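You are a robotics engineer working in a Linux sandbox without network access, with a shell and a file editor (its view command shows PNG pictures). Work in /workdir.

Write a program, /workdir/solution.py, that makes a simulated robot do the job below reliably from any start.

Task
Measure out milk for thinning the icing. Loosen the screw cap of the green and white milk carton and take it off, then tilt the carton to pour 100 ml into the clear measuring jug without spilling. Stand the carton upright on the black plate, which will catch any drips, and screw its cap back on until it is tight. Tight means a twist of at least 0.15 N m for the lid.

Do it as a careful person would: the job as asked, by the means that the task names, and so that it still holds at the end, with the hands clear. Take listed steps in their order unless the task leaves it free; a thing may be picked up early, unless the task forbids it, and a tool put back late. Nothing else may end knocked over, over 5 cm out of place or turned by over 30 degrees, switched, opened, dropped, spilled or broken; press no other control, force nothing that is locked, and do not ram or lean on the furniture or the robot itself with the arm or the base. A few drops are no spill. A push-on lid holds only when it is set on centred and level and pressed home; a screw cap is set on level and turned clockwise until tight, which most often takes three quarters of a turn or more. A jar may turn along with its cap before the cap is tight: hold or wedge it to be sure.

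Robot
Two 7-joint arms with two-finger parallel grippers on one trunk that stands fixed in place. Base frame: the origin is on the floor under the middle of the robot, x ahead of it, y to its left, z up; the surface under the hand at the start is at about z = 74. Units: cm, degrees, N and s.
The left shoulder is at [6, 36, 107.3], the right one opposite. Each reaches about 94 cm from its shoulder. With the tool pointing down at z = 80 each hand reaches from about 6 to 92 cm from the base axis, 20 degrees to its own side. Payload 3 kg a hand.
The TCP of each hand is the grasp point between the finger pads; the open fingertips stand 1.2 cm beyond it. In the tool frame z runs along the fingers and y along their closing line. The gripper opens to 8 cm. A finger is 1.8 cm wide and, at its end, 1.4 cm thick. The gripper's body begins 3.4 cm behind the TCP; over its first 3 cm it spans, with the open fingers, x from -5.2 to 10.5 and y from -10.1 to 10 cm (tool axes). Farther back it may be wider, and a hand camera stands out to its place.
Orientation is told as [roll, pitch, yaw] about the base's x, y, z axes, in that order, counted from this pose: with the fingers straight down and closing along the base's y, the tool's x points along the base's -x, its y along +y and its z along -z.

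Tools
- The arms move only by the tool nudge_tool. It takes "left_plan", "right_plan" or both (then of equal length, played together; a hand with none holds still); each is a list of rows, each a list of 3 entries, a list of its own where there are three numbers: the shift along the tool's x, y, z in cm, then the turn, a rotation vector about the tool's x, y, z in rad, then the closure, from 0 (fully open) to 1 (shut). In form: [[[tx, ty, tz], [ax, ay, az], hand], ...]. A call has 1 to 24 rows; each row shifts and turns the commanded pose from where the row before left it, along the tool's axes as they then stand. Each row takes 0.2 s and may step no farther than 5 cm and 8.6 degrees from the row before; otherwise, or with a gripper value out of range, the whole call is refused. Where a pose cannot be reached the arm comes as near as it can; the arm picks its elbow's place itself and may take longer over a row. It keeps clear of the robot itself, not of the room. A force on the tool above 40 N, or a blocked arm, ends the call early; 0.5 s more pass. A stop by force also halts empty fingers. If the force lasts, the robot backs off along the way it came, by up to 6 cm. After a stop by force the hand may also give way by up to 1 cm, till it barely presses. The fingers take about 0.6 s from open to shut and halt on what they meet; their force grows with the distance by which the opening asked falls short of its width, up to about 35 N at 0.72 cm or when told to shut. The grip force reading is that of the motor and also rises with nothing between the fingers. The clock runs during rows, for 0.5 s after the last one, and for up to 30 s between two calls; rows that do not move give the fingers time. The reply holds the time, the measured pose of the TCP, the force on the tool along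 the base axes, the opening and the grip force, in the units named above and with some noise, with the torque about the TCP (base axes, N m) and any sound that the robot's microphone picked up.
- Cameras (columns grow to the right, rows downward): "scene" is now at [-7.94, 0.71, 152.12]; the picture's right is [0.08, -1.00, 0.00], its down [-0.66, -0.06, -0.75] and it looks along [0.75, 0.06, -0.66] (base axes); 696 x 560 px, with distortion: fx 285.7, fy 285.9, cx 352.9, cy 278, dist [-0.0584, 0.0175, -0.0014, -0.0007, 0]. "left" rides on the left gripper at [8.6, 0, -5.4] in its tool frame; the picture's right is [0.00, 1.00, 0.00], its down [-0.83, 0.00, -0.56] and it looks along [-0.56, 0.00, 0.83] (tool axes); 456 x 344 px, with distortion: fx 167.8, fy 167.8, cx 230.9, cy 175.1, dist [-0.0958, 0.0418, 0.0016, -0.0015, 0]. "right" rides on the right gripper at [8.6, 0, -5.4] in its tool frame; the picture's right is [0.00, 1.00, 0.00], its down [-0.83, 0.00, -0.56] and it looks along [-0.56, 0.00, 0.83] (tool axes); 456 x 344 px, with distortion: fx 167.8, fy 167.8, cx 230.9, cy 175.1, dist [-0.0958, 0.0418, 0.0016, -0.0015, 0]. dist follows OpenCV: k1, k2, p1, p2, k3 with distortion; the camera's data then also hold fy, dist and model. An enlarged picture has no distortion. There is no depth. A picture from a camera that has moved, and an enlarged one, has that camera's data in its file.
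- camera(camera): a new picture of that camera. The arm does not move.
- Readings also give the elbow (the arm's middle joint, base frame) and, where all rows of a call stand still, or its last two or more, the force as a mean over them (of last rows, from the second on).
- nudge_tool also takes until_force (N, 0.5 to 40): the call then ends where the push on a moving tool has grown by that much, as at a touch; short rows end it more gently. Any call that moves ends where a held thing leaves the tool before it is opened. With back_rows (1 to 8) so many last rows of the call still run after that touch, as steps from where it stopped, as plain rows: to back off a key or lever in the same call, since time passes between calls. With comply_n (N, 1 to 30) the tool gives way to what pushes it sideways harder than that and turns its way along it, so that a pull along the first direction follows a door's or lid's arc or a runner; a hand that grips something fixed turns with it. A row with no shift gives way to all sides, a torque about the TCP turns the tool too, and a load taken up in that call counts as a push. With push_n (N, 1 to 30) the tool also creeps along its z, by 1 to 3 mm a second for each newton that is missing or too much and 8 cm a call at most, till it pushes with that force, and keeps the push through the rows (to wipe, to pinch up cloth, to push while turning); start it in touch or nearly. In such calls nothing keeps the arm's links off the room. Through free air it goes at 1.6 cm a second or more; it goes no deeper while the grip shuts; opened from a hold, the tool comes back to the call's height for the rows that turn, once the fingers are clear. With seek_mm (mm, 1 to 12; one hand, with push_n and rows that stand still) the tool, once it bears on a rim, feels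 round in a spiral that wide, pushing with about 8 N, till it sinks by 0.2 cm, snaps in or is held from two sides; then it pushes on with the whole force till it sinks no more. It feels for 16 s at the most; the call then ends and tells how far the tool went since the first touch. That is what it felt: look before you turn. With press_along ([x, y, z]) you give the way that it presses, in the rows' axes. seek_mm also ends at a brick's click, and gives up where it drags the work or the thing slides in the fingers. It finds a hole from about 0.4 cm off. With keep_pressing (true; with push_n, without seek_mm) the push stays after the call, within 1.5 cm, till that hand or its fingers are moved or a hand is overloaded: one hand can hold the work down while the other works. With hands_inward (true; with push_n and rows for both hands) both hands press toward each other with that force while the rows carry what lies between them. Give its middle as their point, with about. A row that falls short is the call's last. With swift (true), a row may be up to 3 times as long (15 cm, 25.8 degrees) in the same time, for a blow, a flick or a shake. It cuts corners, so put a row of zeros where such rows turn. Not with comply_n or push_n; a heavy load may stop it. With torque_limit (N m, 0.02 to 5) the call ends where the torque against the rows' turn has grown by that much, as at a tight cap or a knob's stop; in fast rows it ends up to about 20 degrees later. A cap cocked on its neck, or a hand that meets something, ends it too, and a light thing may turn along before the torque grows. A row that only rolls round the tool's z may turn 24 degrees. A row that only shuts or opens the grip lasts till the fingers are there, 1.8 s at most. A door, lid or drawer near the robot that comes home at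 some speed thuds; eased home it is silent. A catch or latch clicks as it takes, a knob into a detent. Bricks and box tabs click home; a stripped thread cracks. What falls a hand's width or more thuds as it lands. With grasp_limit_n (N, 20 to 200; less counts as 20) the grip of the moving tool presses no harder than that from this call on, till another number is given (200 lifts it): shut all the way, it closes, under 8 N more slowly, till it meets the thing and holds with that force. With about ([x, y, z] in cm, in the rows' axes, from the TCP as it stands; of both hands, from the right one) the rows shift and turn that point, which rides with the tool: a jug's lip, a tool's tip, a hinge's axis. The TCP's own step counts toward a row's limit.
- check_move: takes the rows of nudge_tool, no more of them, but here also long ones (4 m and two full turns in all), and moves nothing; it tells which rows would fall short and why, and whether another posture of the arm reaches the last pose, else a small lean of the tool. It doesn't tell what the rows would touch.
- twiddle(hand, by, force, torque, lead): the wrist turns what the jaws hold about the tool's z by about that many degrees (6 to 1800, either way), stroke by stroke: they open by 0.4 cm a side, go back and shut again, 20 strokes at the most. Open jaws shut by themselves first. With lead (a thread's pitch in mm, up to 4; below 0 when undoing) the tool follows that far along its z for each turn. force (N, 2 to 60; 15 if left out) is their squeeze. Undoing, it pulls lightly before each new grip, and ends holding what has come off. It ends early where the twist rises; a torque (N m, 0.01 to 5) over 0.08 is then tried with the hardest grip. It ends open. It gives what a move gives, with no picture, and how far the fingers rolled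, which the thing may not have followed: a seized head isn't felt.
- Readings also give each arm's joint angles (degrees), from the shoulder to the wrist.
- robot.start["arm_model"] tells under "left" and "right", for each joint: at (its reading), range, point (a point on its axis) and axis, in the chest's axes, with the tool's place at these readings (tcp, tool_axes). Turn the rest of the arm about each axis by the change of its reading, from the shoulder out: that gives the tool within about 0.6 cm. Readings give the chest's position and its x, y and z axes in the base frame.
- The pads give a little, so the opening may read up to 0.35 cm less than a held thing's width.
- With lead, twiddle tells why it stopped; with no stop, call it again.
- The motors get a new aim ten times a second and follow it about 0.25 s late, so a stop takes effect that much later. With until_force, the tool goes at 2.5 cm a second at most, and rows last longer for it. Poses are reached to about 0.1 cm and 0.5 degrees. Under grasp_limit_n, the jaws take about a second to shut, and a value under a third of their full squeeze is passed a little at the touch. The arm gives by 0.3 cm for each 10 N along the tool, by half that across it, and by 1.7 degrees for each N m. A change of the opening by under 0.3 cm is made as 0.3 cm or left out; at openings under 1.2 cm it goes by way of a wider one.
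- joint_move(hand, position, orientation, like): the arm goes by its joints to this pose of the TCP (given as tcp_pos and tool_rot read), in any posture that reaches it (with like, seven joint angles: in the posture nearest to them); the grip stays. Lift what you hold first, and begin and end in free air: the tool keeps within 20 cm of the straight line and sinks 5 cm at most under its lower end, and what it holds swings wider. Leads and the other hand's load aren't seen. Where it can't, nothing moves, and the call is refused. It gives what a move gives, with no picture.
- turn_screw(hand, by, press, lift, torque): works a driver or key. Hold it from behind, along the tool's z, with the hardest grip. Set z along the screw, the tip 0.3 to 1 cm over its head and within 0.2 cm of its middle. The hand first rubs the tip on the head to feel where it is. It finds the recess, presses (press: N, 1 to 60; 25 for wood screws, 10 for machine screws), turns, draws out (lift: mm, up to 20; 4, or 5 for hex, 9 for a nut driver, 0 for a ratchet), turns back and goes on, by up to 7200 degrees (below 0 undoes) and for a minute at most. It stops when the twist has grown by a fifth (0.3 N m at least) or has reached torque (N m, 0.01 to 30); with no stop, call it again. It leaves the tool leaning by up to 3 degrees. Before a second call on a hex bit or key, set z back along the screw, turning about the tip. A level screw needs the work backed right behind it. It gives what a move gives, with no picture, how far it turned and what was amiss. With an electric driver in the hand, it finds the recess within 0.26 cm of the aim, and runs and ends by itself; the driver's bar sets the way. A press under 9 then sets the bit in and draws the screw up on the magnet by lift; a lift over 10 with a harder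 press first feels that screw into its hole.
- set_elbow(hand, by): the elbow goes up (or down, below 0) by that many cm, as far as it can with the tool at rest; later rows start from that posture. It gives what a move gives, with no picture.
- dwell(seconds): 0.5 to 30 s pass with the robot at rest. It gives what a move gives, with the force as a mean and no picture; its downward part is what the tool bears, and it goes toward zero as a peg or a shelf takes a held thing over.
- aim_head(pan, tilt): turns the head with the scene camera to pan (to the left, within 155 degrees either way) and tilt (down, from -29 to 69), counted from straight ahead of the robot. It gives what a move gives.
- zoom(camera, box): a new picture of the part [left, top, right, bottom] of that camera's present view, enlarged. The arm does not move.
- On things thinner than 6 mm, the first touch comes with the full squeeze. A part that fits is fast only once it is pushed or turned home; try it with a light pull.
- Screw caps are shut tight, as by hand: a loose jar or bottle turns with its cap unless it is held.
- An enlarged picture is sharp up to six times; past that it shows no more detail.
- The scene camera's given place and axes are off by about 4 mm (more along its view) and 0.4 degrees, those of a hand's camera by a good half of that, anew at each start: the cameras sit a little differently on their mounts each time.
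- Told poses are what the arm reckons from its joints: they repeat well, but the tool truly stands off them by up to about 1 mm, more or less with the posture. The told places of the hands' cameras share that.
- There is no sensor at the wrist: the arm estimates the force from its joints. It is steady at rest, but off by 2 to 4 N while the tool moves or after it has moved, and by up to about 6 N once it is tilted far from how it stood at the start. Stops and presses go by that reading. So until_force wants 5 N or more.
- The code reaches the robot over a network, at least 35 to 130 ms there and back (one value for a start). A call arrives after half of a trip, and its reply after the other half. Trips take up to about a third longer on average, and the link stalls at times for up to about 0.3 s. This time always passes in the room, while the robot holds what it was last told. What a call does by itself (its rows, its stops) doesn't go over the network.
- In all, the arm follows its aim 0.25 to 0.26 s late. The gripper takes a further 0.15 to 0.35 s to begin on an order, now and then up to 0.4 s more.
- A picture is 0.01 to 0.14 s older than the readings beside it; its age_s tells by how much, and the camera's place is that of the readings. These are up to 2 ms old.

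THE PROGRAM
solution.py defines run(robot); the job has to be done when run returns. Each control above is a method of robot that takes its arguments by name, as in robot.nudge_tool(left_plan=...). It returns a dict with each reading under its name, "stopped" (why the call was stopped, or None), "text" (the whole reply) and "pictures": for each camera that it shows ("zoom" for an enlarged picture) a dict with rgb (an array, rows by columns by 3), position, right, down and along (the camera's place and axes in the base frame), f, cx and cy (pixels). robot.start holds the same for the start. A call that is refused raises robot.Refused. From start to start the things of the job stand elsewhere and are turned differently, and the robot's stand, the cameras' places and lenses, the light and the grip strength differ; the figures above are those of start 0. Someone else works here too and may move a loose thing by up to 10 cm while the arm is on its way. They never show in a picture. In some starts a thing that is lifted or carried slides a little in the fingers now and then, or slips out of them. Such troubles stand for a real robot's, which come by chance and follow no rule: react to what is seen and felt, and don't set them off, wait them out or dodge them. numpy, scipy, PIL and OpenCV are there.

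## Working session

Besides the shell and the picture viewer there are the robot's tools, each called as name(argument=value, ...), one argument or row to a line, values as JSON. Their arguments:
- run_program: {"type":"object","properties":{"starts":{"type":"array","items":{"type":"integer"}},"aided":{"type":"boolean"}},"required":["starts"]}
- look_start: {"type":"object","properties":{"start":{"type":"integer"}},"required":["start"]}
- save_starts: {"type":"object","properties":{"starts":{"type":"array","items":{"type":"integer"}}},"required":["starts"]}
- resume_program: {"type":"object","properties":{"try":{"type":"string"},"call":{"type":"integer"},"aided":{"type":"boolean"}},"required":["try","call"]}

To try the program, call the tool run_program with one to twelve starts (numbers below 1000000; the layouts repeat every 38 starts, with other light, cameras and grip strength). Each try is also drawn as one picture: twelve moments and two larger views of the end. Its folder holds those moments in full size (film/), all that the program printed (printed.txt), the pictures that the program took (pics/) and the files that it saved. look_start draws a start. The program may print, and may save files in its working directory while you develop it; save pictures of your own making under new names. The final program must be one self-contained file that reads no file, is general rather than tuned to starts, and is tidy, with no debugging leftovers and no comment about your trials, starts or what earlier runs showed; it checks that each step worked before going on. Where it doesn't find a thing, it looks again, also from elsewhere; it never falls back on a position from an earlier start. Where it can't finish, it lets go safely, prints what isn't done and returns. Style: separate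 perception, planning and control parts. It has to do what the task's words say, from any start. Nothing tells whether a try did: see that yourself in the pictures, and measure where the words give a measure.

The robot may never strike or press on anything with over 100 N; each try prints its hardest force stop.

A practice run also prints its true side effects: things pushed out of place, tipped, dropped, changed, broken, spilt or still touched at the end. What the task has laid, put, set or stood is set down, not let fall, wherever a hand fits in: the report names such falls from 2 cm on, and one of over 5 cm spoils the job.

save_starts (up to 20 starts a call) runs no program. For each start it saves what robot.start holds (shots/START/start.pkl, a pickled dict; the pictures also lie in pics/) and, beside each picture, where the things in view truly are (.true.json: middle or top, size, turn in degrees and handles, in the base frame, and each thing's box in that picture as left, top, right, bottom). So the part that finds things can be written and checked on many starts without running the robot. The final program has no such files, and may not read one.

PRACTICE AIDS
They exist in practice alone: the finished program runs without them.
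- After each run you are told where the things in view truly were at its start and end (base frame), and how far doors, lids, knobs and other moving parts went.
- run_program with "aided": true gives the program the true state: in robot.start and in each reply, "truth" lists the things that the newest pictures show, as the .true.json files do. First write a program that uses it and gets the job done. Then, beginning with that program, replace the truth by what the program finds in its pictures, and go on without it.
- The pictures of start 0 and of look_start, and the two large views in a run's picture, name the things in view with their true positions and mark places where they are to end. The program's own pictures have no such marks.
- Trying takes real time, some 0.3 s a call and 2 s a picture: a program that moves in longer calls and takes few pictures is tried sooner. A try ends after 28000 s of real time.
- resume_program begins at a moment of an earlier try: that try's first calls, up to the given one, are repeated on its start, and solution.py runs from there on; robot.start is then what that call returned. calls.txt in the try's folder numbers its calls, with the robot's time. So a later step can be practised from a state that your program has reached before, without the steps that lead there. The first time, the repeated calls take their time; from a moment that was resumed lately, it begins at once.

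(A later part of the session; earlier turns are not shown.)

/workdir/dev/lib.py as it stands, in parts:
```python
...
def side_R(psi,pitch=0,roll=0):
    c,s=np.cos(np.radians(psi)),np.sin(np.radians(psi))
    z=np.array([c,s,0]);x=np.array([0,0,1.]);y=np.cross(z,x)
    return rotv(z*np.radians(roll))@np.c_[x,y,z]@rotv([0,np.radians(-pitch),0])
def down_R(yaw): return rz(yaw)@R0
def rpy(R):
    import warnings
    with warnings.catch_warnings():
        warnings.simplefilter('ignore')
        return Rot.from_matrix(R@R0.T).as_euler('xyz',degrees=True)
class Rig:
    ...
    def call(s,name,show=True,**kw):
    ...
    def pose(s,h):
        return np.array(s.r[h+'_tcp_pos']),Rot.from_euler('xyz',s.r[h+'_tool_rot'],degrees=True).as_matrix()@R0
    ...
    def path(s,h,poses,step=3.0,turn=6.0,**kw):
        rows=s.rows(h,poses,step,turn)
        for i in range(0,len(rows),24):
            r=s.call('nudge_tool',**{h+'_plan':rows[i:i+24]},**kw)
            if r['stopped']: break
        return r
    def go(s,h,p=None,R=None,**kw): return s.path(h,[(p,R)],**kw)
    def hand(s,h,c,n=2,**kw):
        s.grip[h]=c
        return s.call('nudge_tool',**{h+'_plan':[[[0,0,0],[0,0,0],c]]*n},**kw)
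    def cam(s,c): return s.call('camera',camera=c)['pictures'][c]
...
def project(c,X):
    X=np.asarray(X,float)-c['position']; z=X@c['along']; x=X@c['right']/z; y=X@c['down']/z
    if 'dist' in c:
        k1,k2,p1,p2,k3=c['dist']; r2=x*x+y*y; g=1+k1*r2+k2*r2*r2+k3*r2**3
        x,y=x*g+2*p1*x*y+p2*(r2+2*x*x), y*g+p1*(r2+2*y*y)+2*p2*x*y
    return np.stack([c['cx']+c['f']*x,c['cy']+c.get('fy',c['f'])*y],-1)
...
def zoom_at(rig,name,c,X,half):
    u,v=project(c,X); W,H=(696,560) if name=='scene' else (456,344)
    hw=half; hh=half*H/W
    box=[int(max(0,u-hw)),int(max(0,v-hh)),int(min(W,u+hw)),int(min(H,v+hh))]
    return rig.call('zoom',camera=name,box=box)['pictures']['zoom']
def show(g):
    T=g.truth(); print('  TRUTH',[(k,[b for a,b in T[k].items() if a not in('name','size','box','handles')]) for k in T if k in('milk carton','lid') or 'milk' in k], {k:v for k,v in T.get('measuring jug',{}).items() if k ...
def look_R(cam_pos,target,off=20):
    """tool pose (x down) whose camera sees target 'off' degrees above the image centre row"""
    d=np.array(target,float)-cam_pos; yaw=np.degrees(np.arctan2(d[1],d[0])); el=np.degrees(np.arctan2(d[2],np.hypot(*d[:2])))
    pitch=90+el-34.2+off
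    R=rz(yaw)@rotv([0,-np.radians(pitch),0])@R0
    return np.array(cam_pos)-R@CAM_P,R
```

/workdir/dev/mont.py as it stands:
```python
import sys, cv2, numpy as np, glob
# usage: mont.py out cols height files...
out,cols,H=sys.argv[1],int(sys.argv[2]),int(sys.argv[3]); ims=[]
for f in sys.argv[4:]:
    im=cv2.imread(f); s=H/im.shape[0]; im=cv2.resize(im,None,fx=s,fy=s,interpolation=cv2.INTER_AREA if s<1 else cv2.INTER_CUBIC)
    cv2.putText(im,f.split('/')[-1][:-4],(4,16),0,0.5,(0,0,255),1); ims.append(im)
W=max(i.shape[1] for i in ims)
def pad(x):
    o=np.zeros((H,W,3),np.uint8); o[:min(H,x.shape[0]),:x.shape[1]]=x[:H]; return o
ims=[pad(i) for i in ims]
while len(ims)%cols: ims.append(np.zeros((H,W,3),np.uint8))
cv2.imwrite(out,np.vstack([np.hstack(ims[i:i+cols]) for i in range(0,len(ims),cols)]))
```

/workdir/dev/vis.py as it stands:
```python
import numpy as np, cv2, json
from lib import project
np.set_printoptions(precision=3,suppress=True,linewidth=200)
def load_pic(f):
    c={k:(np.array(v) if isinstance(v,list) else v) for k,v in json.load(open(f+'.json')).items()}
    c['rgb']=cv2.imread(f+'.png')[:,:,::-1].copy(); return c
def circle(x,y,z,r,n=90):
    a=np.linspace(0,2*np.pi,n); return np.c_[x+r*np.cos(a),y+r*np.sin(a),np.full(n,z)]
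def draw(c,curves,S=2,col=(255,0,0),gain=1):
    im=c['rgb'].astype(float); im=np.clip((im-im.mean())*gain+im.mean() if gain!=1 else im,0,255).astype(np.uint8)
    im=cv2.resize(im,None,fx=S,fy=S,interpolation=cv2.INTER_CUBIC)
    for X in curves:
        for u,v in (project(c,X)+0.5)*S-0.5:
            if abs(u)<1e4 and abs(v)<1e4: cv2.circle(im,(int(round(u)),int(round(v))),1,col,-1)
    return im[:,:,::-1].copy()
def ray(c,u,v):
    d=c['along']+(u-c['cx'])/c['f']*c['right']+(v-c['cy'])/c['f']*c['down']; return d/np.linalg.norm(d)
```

View /workdir/tmp/a.png

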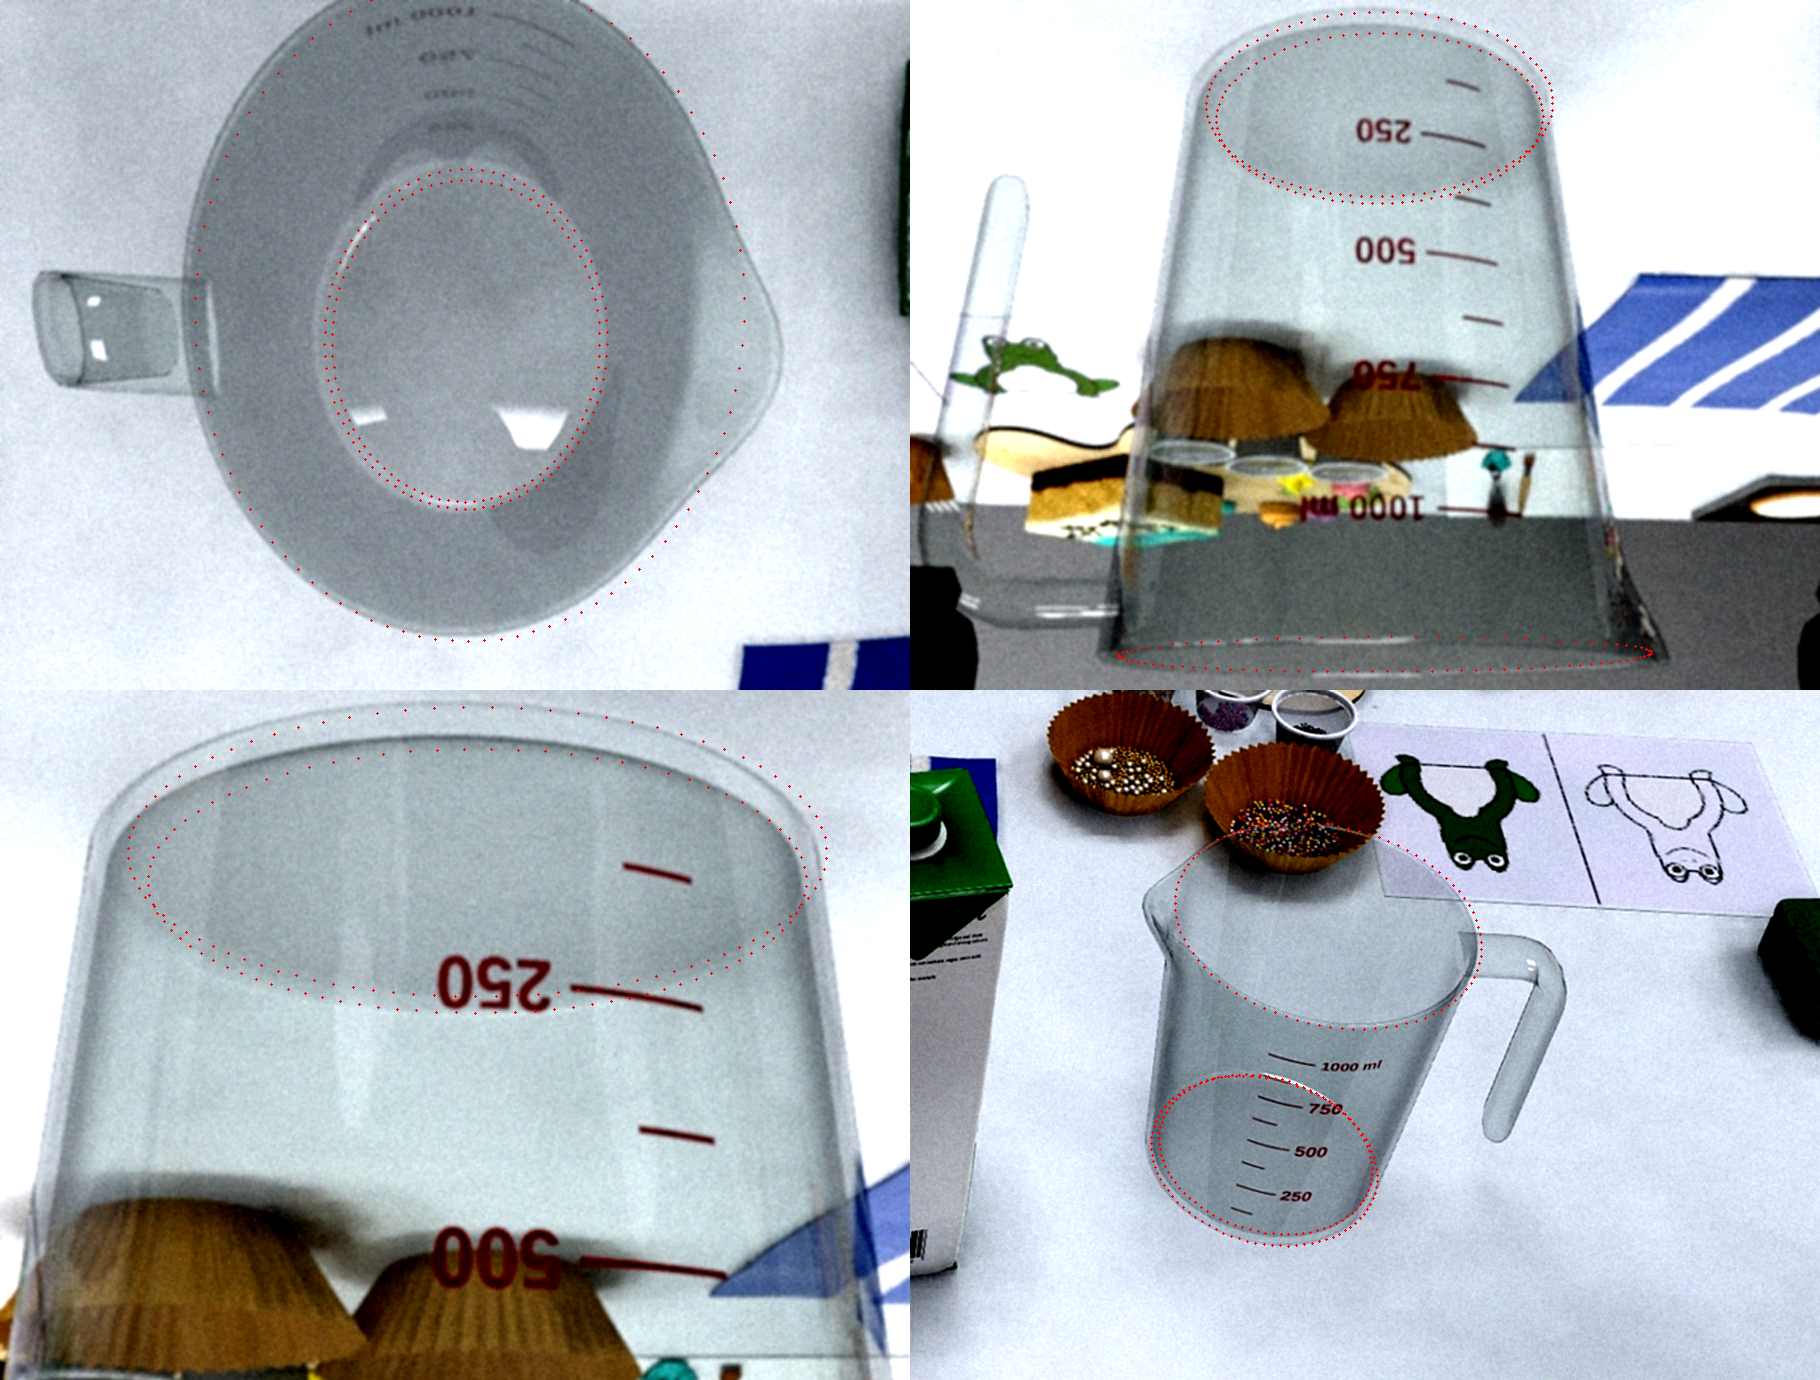

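```bash
cd /workdir; cat > dev/f2.py <<'EOF'
from vis import *
from scipy.optimize import least_squares, brentq
c13=load_pic('/workdir/runs/008_start0/pics/013_zoom'); c11=load_pic('/workdir/runs/008_start0/pics/011_zoom')
def px(p): return (np.array(p,float)+0.5)/2-0.5
def dist(c,pts,X):
    uv=project(c,X); return [np.linalg.norm(uv-px(p),axis=1).min() for p in pts]
outer=[(455,12),(90,170),(822,165),(250,38),(680,36),(130,100),(785,98)]
inner=[(460,46),(107,180),(806,180),(455,322),(250,76),(680,76)]
def res(v):
    x,y,r,ri,zi=v
    return dist(c13,outer[:3],circle(x,y,74,r,4000))+dist(c13,inner[:4],circle(x,y,zi,ri,4000))
s=least_squares(res,[60.9,-20.7,5.1,4.85,74.3],diff_step=1e-4); print(s.x,s.fun)
x,y,r,ri,zi=s.x
def hit(c,p,r0,r1):
    d=ray(c,*px(p)); f=lambda t:(lambda X:np.hypot(X[0]-x,X[1]-y)-(r0+(r1-r0)*(X[2]-74)/14.5))(c['position']+t*d)
    t0=(np.array([x,y])-c['position'][:2])@d[:2]/(d[:2]@d[:2]); t=brentq(f,0,t0); return (c['position']+t*d)[2]
print([round(hit(c13,p,r,6.0)-74,2) for p in [(657,183),(637,306),(677,445),(653,577)]])
zs=np.array([hit(c11,p,r,6.0)-74 for p in [(553,85),(543,138),(563,201),(552,257),(573,320),(560,381),(585,446),(570,512)]]); print(zs)
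def vol(v,z): 
    z0,r0,k=v; h=z-z0; r1=r0+k*h; return np.pi*h/3*(r0*r0+r0*r1+r1*r1)
f=least_squares(lambda v:vol(v,zs)-125*np.arange(1,9),[0.3,4.8,0.06]); print(f.x,f.fun, brentq(lambda z:vol(f.x,z)-100,0,5))
EOF
cd dev; python3 f2.py
```

```text
[ 61.08  -20.766   5.155   4.896  74.283] [0.152 0.243 0.224 1.135 0.277 0.749 1.476]
[np.float64(2.0), np.float64(3.62), np.float64(5.2), np.float64(6.71)]
[ 1.944  3.541  5.139  6.625  8.061  9.488 10.818 12.179]
[0.258 4.811 0.06 ] [ 0.159 -1.456  1.839  0.449 -0.96   0.913 -2.201  1.258] 1.6102946953907464
```

```bash
cd /workdir; cat > dev/e6.py <<'EOF'
def run(robot):
    g=Rig(robot)
    C=np.array([56,-3.6,74.]); psi=13; GH=8
    u=np.array([np.cos(np.radians(psi)),np.sin(np.radians(psi)),0])
    g.go('left',[45,35,120])
    pre=np.r_[C[:2],112]-u*10
    g.call('joint_move',hand='right',position=pre.tolist(),orientation=rpy(side_R(psi)).tolist(),like=[40,10,0,125,-150,60,-15])
    g.go('right',C+[0,0,GH]-u*10,side_R(psi))
    g.go('right',C+[0,0,GH]-u*0.3,side_R(psi),step=1.5)
    g.hand('right',1,n=4)
    g.path('left',[([C[0],C[1],112],down_R(-90))]); g.cam('left'); show(g)
    g.go('left',[C[0],C[1],97.7],down_R(-90),step=1.5)
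    g.hand('left',1,n=4)
    r=g.call('twiddle',hand='left',by=-720,force=35,lead=-3)
    p,R=g.pose('left')
    g.go('left',p+[0,0,5],step=1)
    J=np.array([60.9,-20.75,74.])
    g.path('left',[([50,15,110],down_R(0))])
    p,R=g.pose('right'); g.go('right',p+[0,0,3],step=1); show(g)
    g.go('right',p+[0,0,18],step=2); show(g)
    psi=-25; L=np.array([23.3-GH,-1.1,0.3])
    d=np.array([np.cos(np.radians(psi+90)),np.sin(np.radians(psi+90)),0])
    def pp(th):
        R=side_R(psi,0,-th); z=np.interp(th,[0,20,40,60,70,80,90],[115,114.5,108,99.5,96.5,94.3,92.7])
        return np.r_[(J-d*0.5)[:2],z]-R@L,R
    g.path('right',[pp(0)],step=2,turn=4); show(g)
    cp=np.array([52,14,86.]); p,R=look_R(cp,J+[0,0,2],15); g.path('left',[(p+[0,0,8],R),(p,R)])
    c=g.cam('left')
    zoom_at(g,'left',c,J+[0,0,2],40)
    for a in ((4,30),(32,50),(52,76)):
        g.path('right',[pp(t) for t in range(*a,4)],step=2,turn=4); show(g)
    g.path('right',[pp(75)],step=2,turn=0.7)
    zoom_at(g,'left',c,J+[0,0,18],40)
    print('end')
EOF
cat dev/lib.py dev/e6.py > solution.py
```

```text
(no output)
```

run_program(
  starts=[0],
  aided=true,
)

```text
start 0: the program ran to its end; ended at 73 s after 23 calls; force stops 0; side effects: milk tipped; jug was pushed out of place; milk is still touched; milk/cap is still touched; picture: runs/009_start0/film.png
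truly, at the start (base frame, cm): milk carton middle [56.0, -3.6, 85.6], turned 13.0 degrees; measuring jug middle [60.8, -22.5, 81.2], turned -93.0 degrees; side plate middle [57.7, 18.1, 75.0], turned -179.0 degrees; lid middle [56.0, -3.6, 97.1], turned 13.0 degrees
truly, at the end (base frame, cm): milk carton middle [51.9, -39.3, 91.1], turned -27.0 degrees; measuring jug middle [64.8, -35.2, 81.2], turned -83.0 degrees; side plate middle [57.7, 18.1, 75.0], turned -179.0 degrees; lid middle [54.4, 4.2, 89.5], turned -158.0 degrees; wiping cloth middle [79.2, -1.3, 74.1], its own corners [[87.6, -10.2, 74.2], [88.1, 6.7, 74.2], [71.3, 7.4, 74.1], [70.8, -9.5, 74.1]], 100% lying open; table sponge middle [73.7, -51.5, 75.6]; teaspoon middle [58.0, 33.5, 74.7], turned -180.0 degrees; baking case of rainbow sprinkles middle [82.4, -24.7, 75.5], turned 90.0 degrees; teaspoon middle [56.2, 37.1, 74.7], turned 178.0 degrees; frog pattern card middle [85.5, -40.0, 74.0], its own corners [[92.5, -50.8, 74.0], [92.6, -29.2, 74.0], [78.6, -29.2, 74.0], [78.5, -50.8, 74.0]], 100% lying open; teaspoon middle [58.4, 40.7, 74.7], turned 176.0 degrees; portion cup of black sugar middle [89.7, -26.7, 75.5], turned 90.0 degrees; baking case of sugar pearls middle [86.2, -16.7, 75.5], turned 90.0 degrees; pan of teal food paint middle [93.4, 15.0, 74.7], turned 78.0 degrees; portion cup of pink sugar crystals middle [92.5, -22.8, 75.5], turned 90.0 degrees
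t 53.7 left [49.95, 15.01, 109.83] [0.0, 0.0, 0.3] q [31.6, -11.6, -5.7, 127.5, -1.3, 64.1, 26.9] F [2.1, -1.9, -0.4] M [0.06, 0.09, 0.03] o 2.62 35.3 
nudge_tool t 54.9 right [55.7, -3.73, 85.02] [19.9, 90.0, -147.2] q [41.3, 32.3, 0.6, 135.6, -150.5, 79.5, -6.3] F [-0.2, -2.4, -10.8] M [0.26, 0.2, -0.19] o 6.87 34.4 
  TRUTH [('milk carton', [[56.0, -3.7, 88.6], 13.0, 0, [77.0, 100.3]]), ('lid', [[50.0, 15.0, 109.0], -77.0, 0, [108.4, 109.6]])] {'centre': [60.8, -22.5, 81.2]}
nudge_tool t 57.1 right [55.62, -3.62, 100.03] [52.2, 89.9, -114.9] q [40.1, 8.2, 0.3, 141.2, -148.8, 63.0, -15.5] F [-0.4, -0.7, -10.5] M [0.37, 0.29, -0.14] o 6.78 34.7 
  TRUTH [('milk carton', [[55.7, -3.6, 95.2], 13.0, 0, [83.5, 106.8]]), ('lid', [[50.0, 15.0, 109.0], -77.0, 0, [108.4, 109.6]])] {'centre': [60.8, -22.5, 81.2]}
nudge_tool t 59.7 right [59.98, -22.06, 99.67] [-112.8, 89.8, 42.3] q [34.2, 8.8, -4.2, 142.2, -121.4, 73.4, -23.8] F [-0.6, -0.6, -9.9] M [0.15, 0.62, -0.01] o 6.78 35.0 
  TRUTH [('milk carton', [[60.0, -22.0, 94.8], -25.0, 2, [83.0, 106.5]]), ('lid', [[50.0, 15.0, 109.0], -77.0, 0, [108.4, 109.6]])] {'centre': [63.9, -32.7, 81.2]}
nudge_tool t 64.1 left [54.26, 4.89, 89.97] [-0.4, -55.3, -75.2] q [53.2, 18.0, -27.7, 132.0, 106.4, 46.6, -138.3] F [1.8, -1.4, 0.3] M [-0.01, 0.08, -0.25] o 2.62 34.8 
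nudge_tool t 67.0 right [56.98, -28.5, 98.94] [89.7, 62.2, -115.3] q [31.3, 3.0, -7.6, 151.6, -128.1, 73.2, -47.3] F [-2.1, 0.2, -10.0] M [0.44, 0.5, -0.03] o 6.78 35.0 
  TRUTH [('milk carton', [[56.0, -30.5, 94.6], -26.0, 28, [82.6, 106.6]]), ('lid', [[54.4, 4.2, 89.5], -158.0, 55, [87.9, 91.2]])] {'centre': [64.8, -35.2, 81.2]}
nudge_tool t 69.2 right [55.27, -32.06, 95.17] [89.8, 41.9, -115.4] q [29.8, 6.8, -9.3, 155.1, -132.5, 76.5, -60.6] F [-1.2, 0.2, -8.0] M [0.81, 0.55, -0.02] o 6.78 34.9 
  TRUTH [('milk carton', [[53.7, -35.3, 91.9], -27.0, 48, [81.4, 102.3]]), ('lid', [[54.4, 4.2, 89.5], -158.0, 55, [87.9, 91.2]])] {'centre': [64.8, -35.2, 81.2]}
nudge_tool t 71.6 right [54.16, -34.58, 92.41] [90.0, 18.0, -114.9] q [29.4, 10.9, -11.6, 156.8, -136.2, 79.4, -79.1] F [0.1, -0.1, -8.9] M [0.94, 0.4, -0.19] o 6.8 34.7 
  TRUTH [('milk carton', [[52.0, -39.1, 90.7], -27.0, 71, [83.6, 97.8]]), ('lid', [[54.4, 4.2, 89.5], -158.0, 55, [87.9, 91.2]])] {'centre': [64.8, -35.2, 81.2]}
nudge_tool t 73.3 right [54.01, -34.76, 92.55] [90.3, 14.7, -114.9] q [29.6, 10.6, -11.8, 157.2, -136.3, 79.7, -82.3] F [-1.7, -0.7, -7.9] M [0.77, 0.44, -0.15] o 6.8 34.6 
end
```

```bash
cd /workdir; cat runs/009_start0/calls.txt | tr '\n' ';'; cat > dev/e7.py <<'EOF'
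def run(robot):
    g=Rig(robot); g.grip={'left':1,'right':1}
    p,R=g.pose('right')
    for i in range(10):
        g.go('right',p-[0,0,0.2*(i+1)],step=0.2); 
    g.go('right',p-[0,0,1],step=0.3)
    g.hand('right',0,n=4); g.go('right',p); g.hand('right',1,n=4)
    for i in range(9):
        g.go('right',p+[0,0,2*(i+1)],step=2); show(g)
    print('end')
EOF
cat dev/lib.py dev/e7.py > solution.py
```

```text
1 1.6 s nudge_tool;2 5.6 s joint_move;3 8.2 s nudge_tool;4 10.2 s nudge_tool;5 11.8 s nudge_tool;6 15.4 s nudge_tool;7 15.5 s camera;8 18.1 s nudge_tool;9 20.1 s nudge_tool;10 49.3 s twiddle;11 50.9 s nudge_tool;12 53.7 s nudge_tool;13 54.9 s nudge_tool;14 57.1 s nudge_tool;15 59.7 s nudge_tool;16 64.1 s nudge_tool;17 64.2 s camera;18 64.3 s zoom;19 67.0 s nudge_tool;20 69.2 s nudge_tool;21 71.6 s nudge_tool;22 73.3 s nudge_tool;23 73.4 s zoom;
```

resume_program(
  try="009_start0",
  call=12,
  aided=true,
)

```text
start 0: the program ran to its end; ended at 79 s after 23 calls; force stops 0; side effects: milk is still touched; milk/cap is still touched; picture: runs/010_start0/film.png
truly, at the start (base frame, cm): milk carton middle [56.0, -3.6, 85.6], turned 13.0 degrees; measuring jug middle [60.8, -22.5, 81.2], turned -93.0 degrees; side plate middle [57.7, 18.1, 75.0], turned -179.0 degrees; lid middle [56.0, -3.6, 97.1], turned 13.0 degrees
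truly, at the end (base frame, cm): milk carton middle [56.4, -3.5, 103.8], turned 13.0 degrees; measuring jug middle [60.8, -22.5, 81.2], turned -93.0 degrees; side plate middle [57.7, 18.1, 75.0], turned -179.0 degrees; lid middle [50.0, 15.0, 109.0], turned -77.0 degrees; wiping cloth middle [79.2, -1.3, 74.1], its own corners [[87.6, -10.2, 74.2], [88.1, 6.7, 74.2], [71.3, 7.4, 74.1], [70.8, -9.5, 74.1]], 100% lying open; teaspoon middle [58.0, 33.5, 74.7], turned -180.0 degrees; baking case of sugar pearls middle [86.2, -16.7, 75.5], turned 90.0 degrees; teaspoon middle [56.2, 37.1, 74.7], turned 178.0 degrees; baking case of rainbow sprinkles middle [82.4, -24.7, 75.5], turned 90.0 degrees; teaspoon middle [58.4, 40.7, 74.7], turned 176.0 degrees
9 
  TRUTH [('milk carton', [[56.1, -3.6, 90.1], 13.0, 0, [78.5, 101.8]]), ('lid', [[50.0, 15.0, 109.0], -77.0, 0, [108.4, 109.6]])] {'centre': [60.8, -22.5, 81.2]}
nudge_tool t 73.7 right [55.73, -3.59, 88.07] [4.9, 90.0, -162.3] q [41.4, 27.2, 0.4, 137.4, -150.2, 76.5, -7.8] F [-0.6, -2.2, -11.4] M [0.15, 0.3, -0.06] o 6.87 35.3 
  TRUTH [('milk carton', [[56.2, -3.5, 92.2], 13.0, 0, [80.5, 103.9]]), ('lid', [[50.0, 15.0, 109.0], -77.0, 0, [108.4, 109.6]])] {'centre': [60.8, -22.5, 81.2]}
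nudge_tool t 74.5 right [55.66, -3.76, 90.09] [-17.1, 90.0, 175.8] q [41.3, 23.7, 0.2, 138.7, -150.2, 74.5, -8.7] F [-0.7, -1.4, -10.3] M [0.18, 0.45, -0.31] o 6.87 35.0 
  TRUTH [('milk carton', [[56.1, -3.6, 94.2], 13.0, 0, [82.5, 105.8]]), ('lid', [[50.0, 15.0, 109.0], -77.0, 0, [108.4, 109.6]])] {'centre': [60.8, -22.5, 81.2]}
nudge_tool t 75.3 right [55.63, -3.65, 91.96] [-1.4, 90.0, -168.5] q [41.2, 20.6, 0.2, 139.4, -150.0, 72.5, -9.9] F [-1.2, -2.0, -10.6] M [0.18, 0.33, -0.14] o 6.87 35.0 
  TRUTH [('milk carton', [[56.1, -3.5, 96.1], 13.0, 0, [84.4, 107.7]]), ('lid', [[50.0, 15.0, 109.0], -77.0, 0, [108.4, 109.6]])] {'centre': [60.8, -22.5, 81.2]}
nudge_tool t 76.3 right [55.71, -3.66, 94.03] [-6.3, 90.0, -173.4] q [40.9, 17.4, 0.1, 140.1, -149.8, 70.1, -11.2] F [0.0, -2.1, -10.1] M [0.23, 0.42, -0.18] o 6.87 34.8 
  TRUTH [('milk carton', [[56.2, -3.5, 98.1], 13.0, 0, [86.5, 109.8]]), ('lid', [[50.0, 15.0, 109.0], -77.0, 0, [108.4, 109.6]])] {'centre': [60.8, -22.5, 81.2]}
nudge_tool t 77.3 right [55.58, -3.69, 96.03] [-5.4, 90.0, -172.5] q [40.8, 14.1, 0.1, 140.8, -149.5, 67.9, -12.5] F [-0.3, -3.1, -11.3] M [0.2, 0.19, -0.04] o 6.87 35.3 
  TRUTH [('milk carton', [[56.3, -3.5, 99.8], 13.0, 3, [88.0, 111.6]]), ('lid', [[50.0, 15.0, 109.0], -77.0, 0, [108.4, 109.6]])] {'centre': [60.8, -22.5, 81.2]}
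nudge_tool t 78.3 right [55.68, -3.68, 98.07] [-16.6, 90.0, 176.3] q [40.5, 11.1, 0.0, 141.0, -149.3, 65.4, -13.8] F [0.2, -2.7, -10.2] M [0.13, 0.45, -0.12] o 6.87 35.0 
  TRUTH [('milk carton', [[56.4, -3.5, 101.9], 13.0, 3, [90.1, 113.7]]), ('lid', [[50.0, 15.0, 109.0], -77.0, 0, [108.4, 109.6]])] {'centre': [60.8, -22.5, 81.2]}
nudge_tool t 79.1 right [55.67, -3.69, 100.03] [-6.1, 90.0, -173.3] q [40.3, 8.2, 0.0, 141.2, -148.9, 63.0, -15.3] F [-0.2, -2.2, -9.8] M [0.13, 0.49, -0.11] o 6.87 35.0 
  TRUTH [('milk carton', [[56.4, -3.5, 103.8], 13.0, 3, [92.0, 115.7]]), ('lid', [[50.0, 15.0, 109.0], -77.0, 0, [108.4, 109.6]])] {'centre': [60.8, -22.5, 81.2]}
end
```

```bash
cd /workdir; sed -e "s/, ('lid.*//" -e 's/\] \[.*\] q.*F/] F/' runs/010_start0/printed.txt | cut -c1-150 | head -22
```

```text
nudge_tool t 54.7 right [55.66, -3.67, 82.03] F [-1.8, -3.5, 6.2] M [0.16, 0.42, -0.01] o 6.87 35.0 
nudge_tool t 55.9 right [55.66, -3.67, 82.02] F [-4.4, -5.4, 16.7] M [0.08, 0.61, -0.01] o 6.87 34.8 
nudge_tool t 57.1 right [55.72, -3.67, 81.9] F [-7.7, -8.1, 29.3] M [0.08, 0.73, 0.19] o 6.85 34.5 
nudge_tool t 58.5 right [55.75, -3.62, 81.49] F [-6.0, -8.1, 34.9] M [0.1, 0.42, 0.18] o 6.85 34.7 
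nudge_tool t 59.8 right [55.8, -3.63, 81.11] F [-2.2, -6.1, 34.7] M [0.18, 0.41, 0.14] o 6.87 35.1 
nudge_tool t 60.8 right [55.76, -3.63, 80.81] F [1.7, -3.8, 30.3] M [0.15, 0.28, 0.1] o 6.87 35.0 
nudge_tool t 61.8 right [55.77, -3.61, 80.7] F [5.4, -1.1, 27.4] M [0.11, 0.26, 0.44] o 6.87 35.2 
nudge_tool t 62.9 right [55.72, -3.68, 80.41] F [2.6, -1.8, 32.6] M [0.06, 0.39, -0.04] o 6.87 34.4 
nudge_tool t 63.7 right [55.69, -3.65, 80.28] F [4.3, -2.4, 33.1] M [0.07, 0.35, -0.01] o 6.87 35.2 
nudge_tool t 64.7 right [55.64, -3.71, 80.06] F [4.9, -2.5, 33.0] M [0.16, 0.3, 0.26] o 6.89 34.8 
nudge_tool t 66.1 right [55.45, -3.77, 80.02] F [4.8, -0.5, 9.6] M [0.33, 0.33, 0.1] o 6.87 34.7 
nudge_tool t 68.3 right [55.45, -3.77, 80.02] F [-0.98, -1.99, -0.36] M [0.2, 0.32, 0.02] o 7.97 0.1 
nudge_tool t 69.1 right [55.31, -3.78, 81.53] F [-1.6, -2.2, -0.5] M [0.23, 0.31, -0.26] o 7.97 0.2 
nudge_tool t 70.7 right [55.32, -3.79, 81.53] F [-1.8, -2.4, -0.55] M [0.15, 0.4, -0.16] o 6.87 35.2 
nudge_tool t 71.7 right [55.64, -3.71, 83.96] F [0.4, -1.5, -11.1] M [0.32, 0.27, -0.23] o 6.87 34.8 
  TRUTH [('milk carton', [[56.1, -3.6, 88.1], 13.0, 0, [76.4, 99.7]])
nudge_tool t 72.7 right [55.6, -3.74, 86.03] F [-0.5, -2.1, -10.9] M [0.25, 0.22, -0.27] o 6.87 34.9 
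  TRUTH [('milk carton', [[56.1, -3.6, 90.1], 13.0, 0, [78.5, 101.8]])
nudge_tool t 73.7 right [55.73, -3.59, 88.07] F [-0.6, -2.2, -11.4] M [0.15, 0.3, -0.06] o 6.87 35.3 
  TRUTH [('milk carton', [[56.2, -3.5, 92.2], 13.0, 0, [80.5, 103.9]])
nudge_tool t 74.5 right [55.66, -3.76, 90.09] F [-0.7, -1.4, -10.3] M [0.18, 0.45, -0.31] o 6.87 35.0 
  TRUTH [('milk carton', [[56.1, -3.6, 94.2], 13.0, 0, [82.5, 105.8]])
```

```bash
cd /workdir; tail -2 runs/010_start0/calls.txt; cat > dev/e8.py <<'EOF'
def run(robot):
    g=Rig(robot); g.grip={'left':1,'right':1}
    J=np.array([60.9,-20.75,74.])
    psi=-25; L=np.array([15.4,-1.1,1.2])
    d=np.array([np.cos(np.radians(psi+90)),np.sin(np.radians(psi+90)),0])
    def pp(th):
        R=side_R(psi,0,-th); z=np.interp(th,[0,20,40,60,70,80,90],[115.5,115,108.5,99.5,96.5,94.3,92.7])
        return np.r_[(J-d*0.5)[:2],z]-R@L,R
    g.path('right',[pp(0)],step=2,turn=4); show(g)
    cp=np.array([52,14,86.]); p,R=look_R(cp,J+[0,0,2],15); g.path('left',[(p+[0,0,8],R),(p,R)])
    c=g.cam('left'); show(g)
    zoom_at(g,'left',c,J+[0,0,2],40)
    for a in ((4,30),(32,50),(52,76)):
        g.path('right',[pp(t) for t in range(*a,4)],step=2,turn=4); show(g)
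    g.path('right',[pp(75)],step=2,turn=0.7)
    zoom_at(g,'left',c,J+[0,0,17],40)
    for th in (76,77,78,79,80,81,82,83):
        g.path('right',[pp(th)],step=2,turn=0.5); g.call('dwell',seconds=1,show=False); a=g.r['right_mean force'][2]
        zoom_at(g,'left',c,J+[0,0,17],40)
        zoom_at(g,'left',c,J+[0,0,2],40)
        fz=[a]
        for k in range(4): g.call('dwell',seconds=1,show=False); fz.append(g.r['right_mean force'][2])
        print('   th',th,'Fz',fz)
        zoom_at(g,'left',c,J+[0,0,2],40)
    show(g)
    print('end')
EOF
cat dev/lib.py dev/e8.py > solution.py
```

```text
34 78.3 s nudge_tool
35 79.1 s nudge_tool
```

resume_program(
  try="010_start0",
  call=35,
  aided=true,
)

```text
start 0: the program ran to its end; ended at 172 s after 81 calls; force stops 1, the hardest at 40 N; side effects: milk tipped; milk is still touched; milk/cap is still touched; picture: runs/011_start0/film.png
truly, at the start (base frame, cm): milk carton middle [56.0, -3.6, 85.6], turned 13.0 degrees; measuring jug middle [60.8, -22.5, 81.2], turned -93.0 degrees; side plate middle [57.7, 18.1, 75.0], turned -179.0 degrees; lid middle [56.0, -3.6, 97.1], turned 13.0 degrees
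truly, at the end (base frame, cm): milk carton middle [54.5, -32.2, 93.4], turned -26.0 degrees; measuring jug middle [60.8, -22.5, 81.2], turned -93.0 degrees; side plate middle [57.7, 18.1, 75.0], turned -179.0 degrees; lid middle [54.6, 4.3, 89.5], turned -159.0 degrees; wiping cloth middle [79.2, -1.3, 74.1], its own corners [[87.6, -10.2, 74.2], [88.1, 6.7, 74.2], [71.3, 7.4, 74.1], [70.8, -9.5, 74.1]], 100% lying open; table sponge middle [73.7, -51.5, 75.6]; teaspoon middle [58.0, 33.5, 74.7], turned -180.0 degrees; baking case of rainbow sprinkles middle [82.4, -24.7, 75.5], turned 90.0 degrees; teaspoon middle [56.2, 37.1, 74.7], turned 178.0 degrees; frog pattern card middle [85.5, -40.0, 74.0], its own corners [[92.5, -50.8, 74.0], [92.6, -29.2, 74.0], [78.6, -29.2, 74.0], [78.5, -50.8, 74.0]], 100% lying open; teaspoon middle [58.4, 40.7, 74.7], turned 176.0 degrees; baking case of sugar pearls middle [86.2, -16.7, 75.5], turned 90.0 degrees; portion cup of black sugar middle [89.7, -26.7, 75.5], turned 90.0 degrees; pan of teal food paint middle [93.4, 15.0, 74.7], turned 78.0 degrees; portion cup of pink sugar crystals middle [92.5, -22.8, 75.5], turned 90.0 degrees
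ght [53.27, -34.4, 92.46] [89.8, 14.7, -115.1] q [29.8, 9.9, -11.1, 158.2, -135.2, 79.8, -82.5] F [-0.2, -1.0, -9.6] M [0.11, 0.69, -0.08] o 6.85 34.9 
   >> ['stops so far: 1, the hardest at 40 N']
nudge_tool t 97.1 right [53.09, -34.51, 92.51] [90.0, 14.1, -115.1] q [29.8, 9.7, -11.2, 158.5, -135.4, 80.1, -83.0] F [0.0, -0.9, -8.9] M [0.28, 0.73, 0.0] o 6.85 34.6 
   >> ['stops so far: 1, the hardest at 40 N']
   th 76 Fz [-9.18, -9.21, -9.24, -9.25, -9.25]
nudge_tool t 106.6 right [53.25, -34.54, 92.54] [90.0, 13.2, -115.1] q [29.8, 9.7, -11.3, 158.4, -135.4, 80.0, -83.9] F [-0.9, 0.1, -9.8] M [0.14, 0.7, -0.12] o 6.85 34.4 
   >> ['stops so far: 1, the hardest at 40 N']
   th 77 Fz [-9.72, -9.73, -9.73, -9.7, -9.67]
nudge_tool t 116.1 right [53.11, -34.5, 92.65] [90.3, 11.6, -115.0] q [30.0, 9.6, -11.2, 158.6, -135.3, 80.5, -85.5] F [-1.0, -0.4, -9.1] M [0.21, 0.7, -0.05] o 6.85 35.1 
   >> ['stops so far: 1, the hardest at 40 N']
   th 78 Fz [-9.33, -9.26, -9.26, -9.29, -9.25]
nudge_tool t 125.4 right [53.12, -34.62, 92.66] [89.8, 11.1, -115.1] q [29.8, 9.2, -11.5, 158.7, -135.6, 79.6, -86.2] F [-0.8, -0.4, -8.9] M [0.19, 0.74, -0.06] o 6.85 35.3 
   >> ['stops so far: 1, the hardest at 40 N']
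   th 79 Fz [-8.89, -8.88, -8.9, -8.9, -8.91]
nudge_tool t 134.9 right [53.14, -34.63, 92.71] [89.9, 10.1, -115.1] q [29.8, 9.1, -11.5, 158.7, -135.6, 79.7, -87.2] F [-2.1, -0.6, -10.0] M [0.03, 0.69, -0.06] o 6.85 34.8 
   >> ['stops so far: 1, the hardest at 40 N']
   th 80 Fz [-9.94, -9.92, -9.89, -9.88, -9.85]
nudge_tool t 144.4 right [53.12, -34.59, 92.89] [90.2, 8.7, -114.5] q [29.9, 8.9, -11.6, 158.9, -136.3, 80.0, -88.5] F [-1.1, -0.8, -8.8] M [0.12, 0.73, -0.1] o 6.85 34.8 
   >> ['stops so far: 1, the hardest at 40 N']
   th 81 Fz [-8.61, -8.52, -8.45, -8.41, -8.36]
nudge_tool t 153.7 right [53.06, -34.69, 92.85] [90.1, 8.2, -115.1] q [29.9, 8.9, -11.6, 158.9, -135.7, 79.9, -89.2] F [-1.3, -1.0, -8.7] M [0.15, 0.65, -0.02] o 6.85 34.6 
   >> ['stops so far: 1, the hardest at 40 N']
   th 82 Fz [-8.68, -8.66, -8.63, -8.6, -8.6]
nudge_tool t 163.2 right [53.07, -34.66, 93.05] [89.9, 6.9, -115.1] q [29.9, 8.3, -11.7, 159.0, -135.7, 79.4, -90.8] F [-0.8, -1.0, -8.1] M [0.12, 0.71, -0.06] o 6.85 35.0 
   >> ['stops so far: 1, the hardest at 40 N']
   th 83 Fz [-8.83, -8.75, -8.71, -8.7, -8.69]
  TRUTH [('milk carton', [[54.5, -32.2, 93.4], -26.0, 83, [88.6, 98.2]]), ('lid', [[54.6, 4.3, 89.5], -159.0, 55, [87.8, 91.1]])] {'centre': [60.8, -22.5, 81.2]}
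end
```

```bash
cd /workdir; sed -e "s/, ('lid.*//" runs/011_start0/printed.txt | grep -v 'stops so far: 1, the hardest at 40 N.\]$' | cut -c1-330 | head -12; python3 dev/mont.py tmp/a.png 6 260 $(ls runs/011_start0/pics/*.png | tail -n 24)
```

```text
nudge_tool t 82.2 right [59.15, -21.71, 100.13] [161.6, 90.0, -43.0] q [34.9, 7.4, -4.0, 143.4, -120.7, 73.6, -24.6] F [-0.1, -0.5, -9.5] M [0.12, 0.71, -0.17] o 6.85 35.0 
  TRUTH [('milk carton', [[59.4, -21.8, 102.9], -25.0, 1, [91.2, 114.6]])
nudge_tool t 86.7 left [54.39, 5.02, 89.99] [0.2, -55.2, -75.7] q [51.9, 17.8, -26.5, 131.9, 106.3, 46.1, -138.8] F [0.8, -1.2, -1.5] M [-0.1, 0.16, -0.11] o 2.6 34.8 
  TRUTH [('milk carton', [[59.4, -21.8, 102.9], -25.0, 1, [91.2, 114.6]])
nudge_tool t 89.5 right [56.1, -28.12, 99.32] [90.4, 62.3, -115.3] q [32.1, 1.9, -6.9, 152.7, -126.3, 74.3, -47.9] F [-1.1, -0.9, -8.9] M [0.26, 0.72, 0.0] o 6.85 34.7 
  TRUTH [('milk carton', [[56.9, -27.0, 101.8], -26.0, 28, [89.8, 113.7]])
nudge_tool t 91.7 right [54.43, -31.77, 95.35] [89.9, 42.1, -115.0] q [30.1, 5.5, -8.8, 156.5, -132.2, 77.0, -60.5] F [-1.4, -0.5, -9.5] M [0.33, 0.68, 0.13] o 6.85 34.7 
  TRUTH [('milk carton', [[55.6, -30.0, 97.2], -25.0, 48, [86.8, 107.6]])
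nudge_tool t 94.4 right [53.27, -34.32, 92.45] [90.1, 18.0, -114.6] q [29.7, 10.0, -11.0, 158.3, -135.7, 80.2, -78.9] F [-1.4, 0.0, -9.3] M [0.19, 0.73, -0.14] o 6.85 35.1 
  TRUTH [('milk carton', [[54.6, -32.0, 93.3], -25.0, 72, [86.4, 100.2]])
nudge_tool t 96.0 right [53.27, -34.4, 92.46] [89.8, 14.7, -115.1] q [29.8, 9.9, -11.1, 158.2, -135.2, 79.8, -82.5] F [-0.2, -1.0, -9.6] M [0.11, 0.69, -0.08] o 6.85 34.9 
nudge_tool t 97.1 right [53.09, -34.51, 92.51] [90.0, 14.1, -115.1] q [29.8, 9.7, -11.2, 158.5, -135.4, 80.1, -83.0] F [0.0, -0.9, -8.9] M [0.28, 0.73, 0.0] o 6.85 34.6 
```

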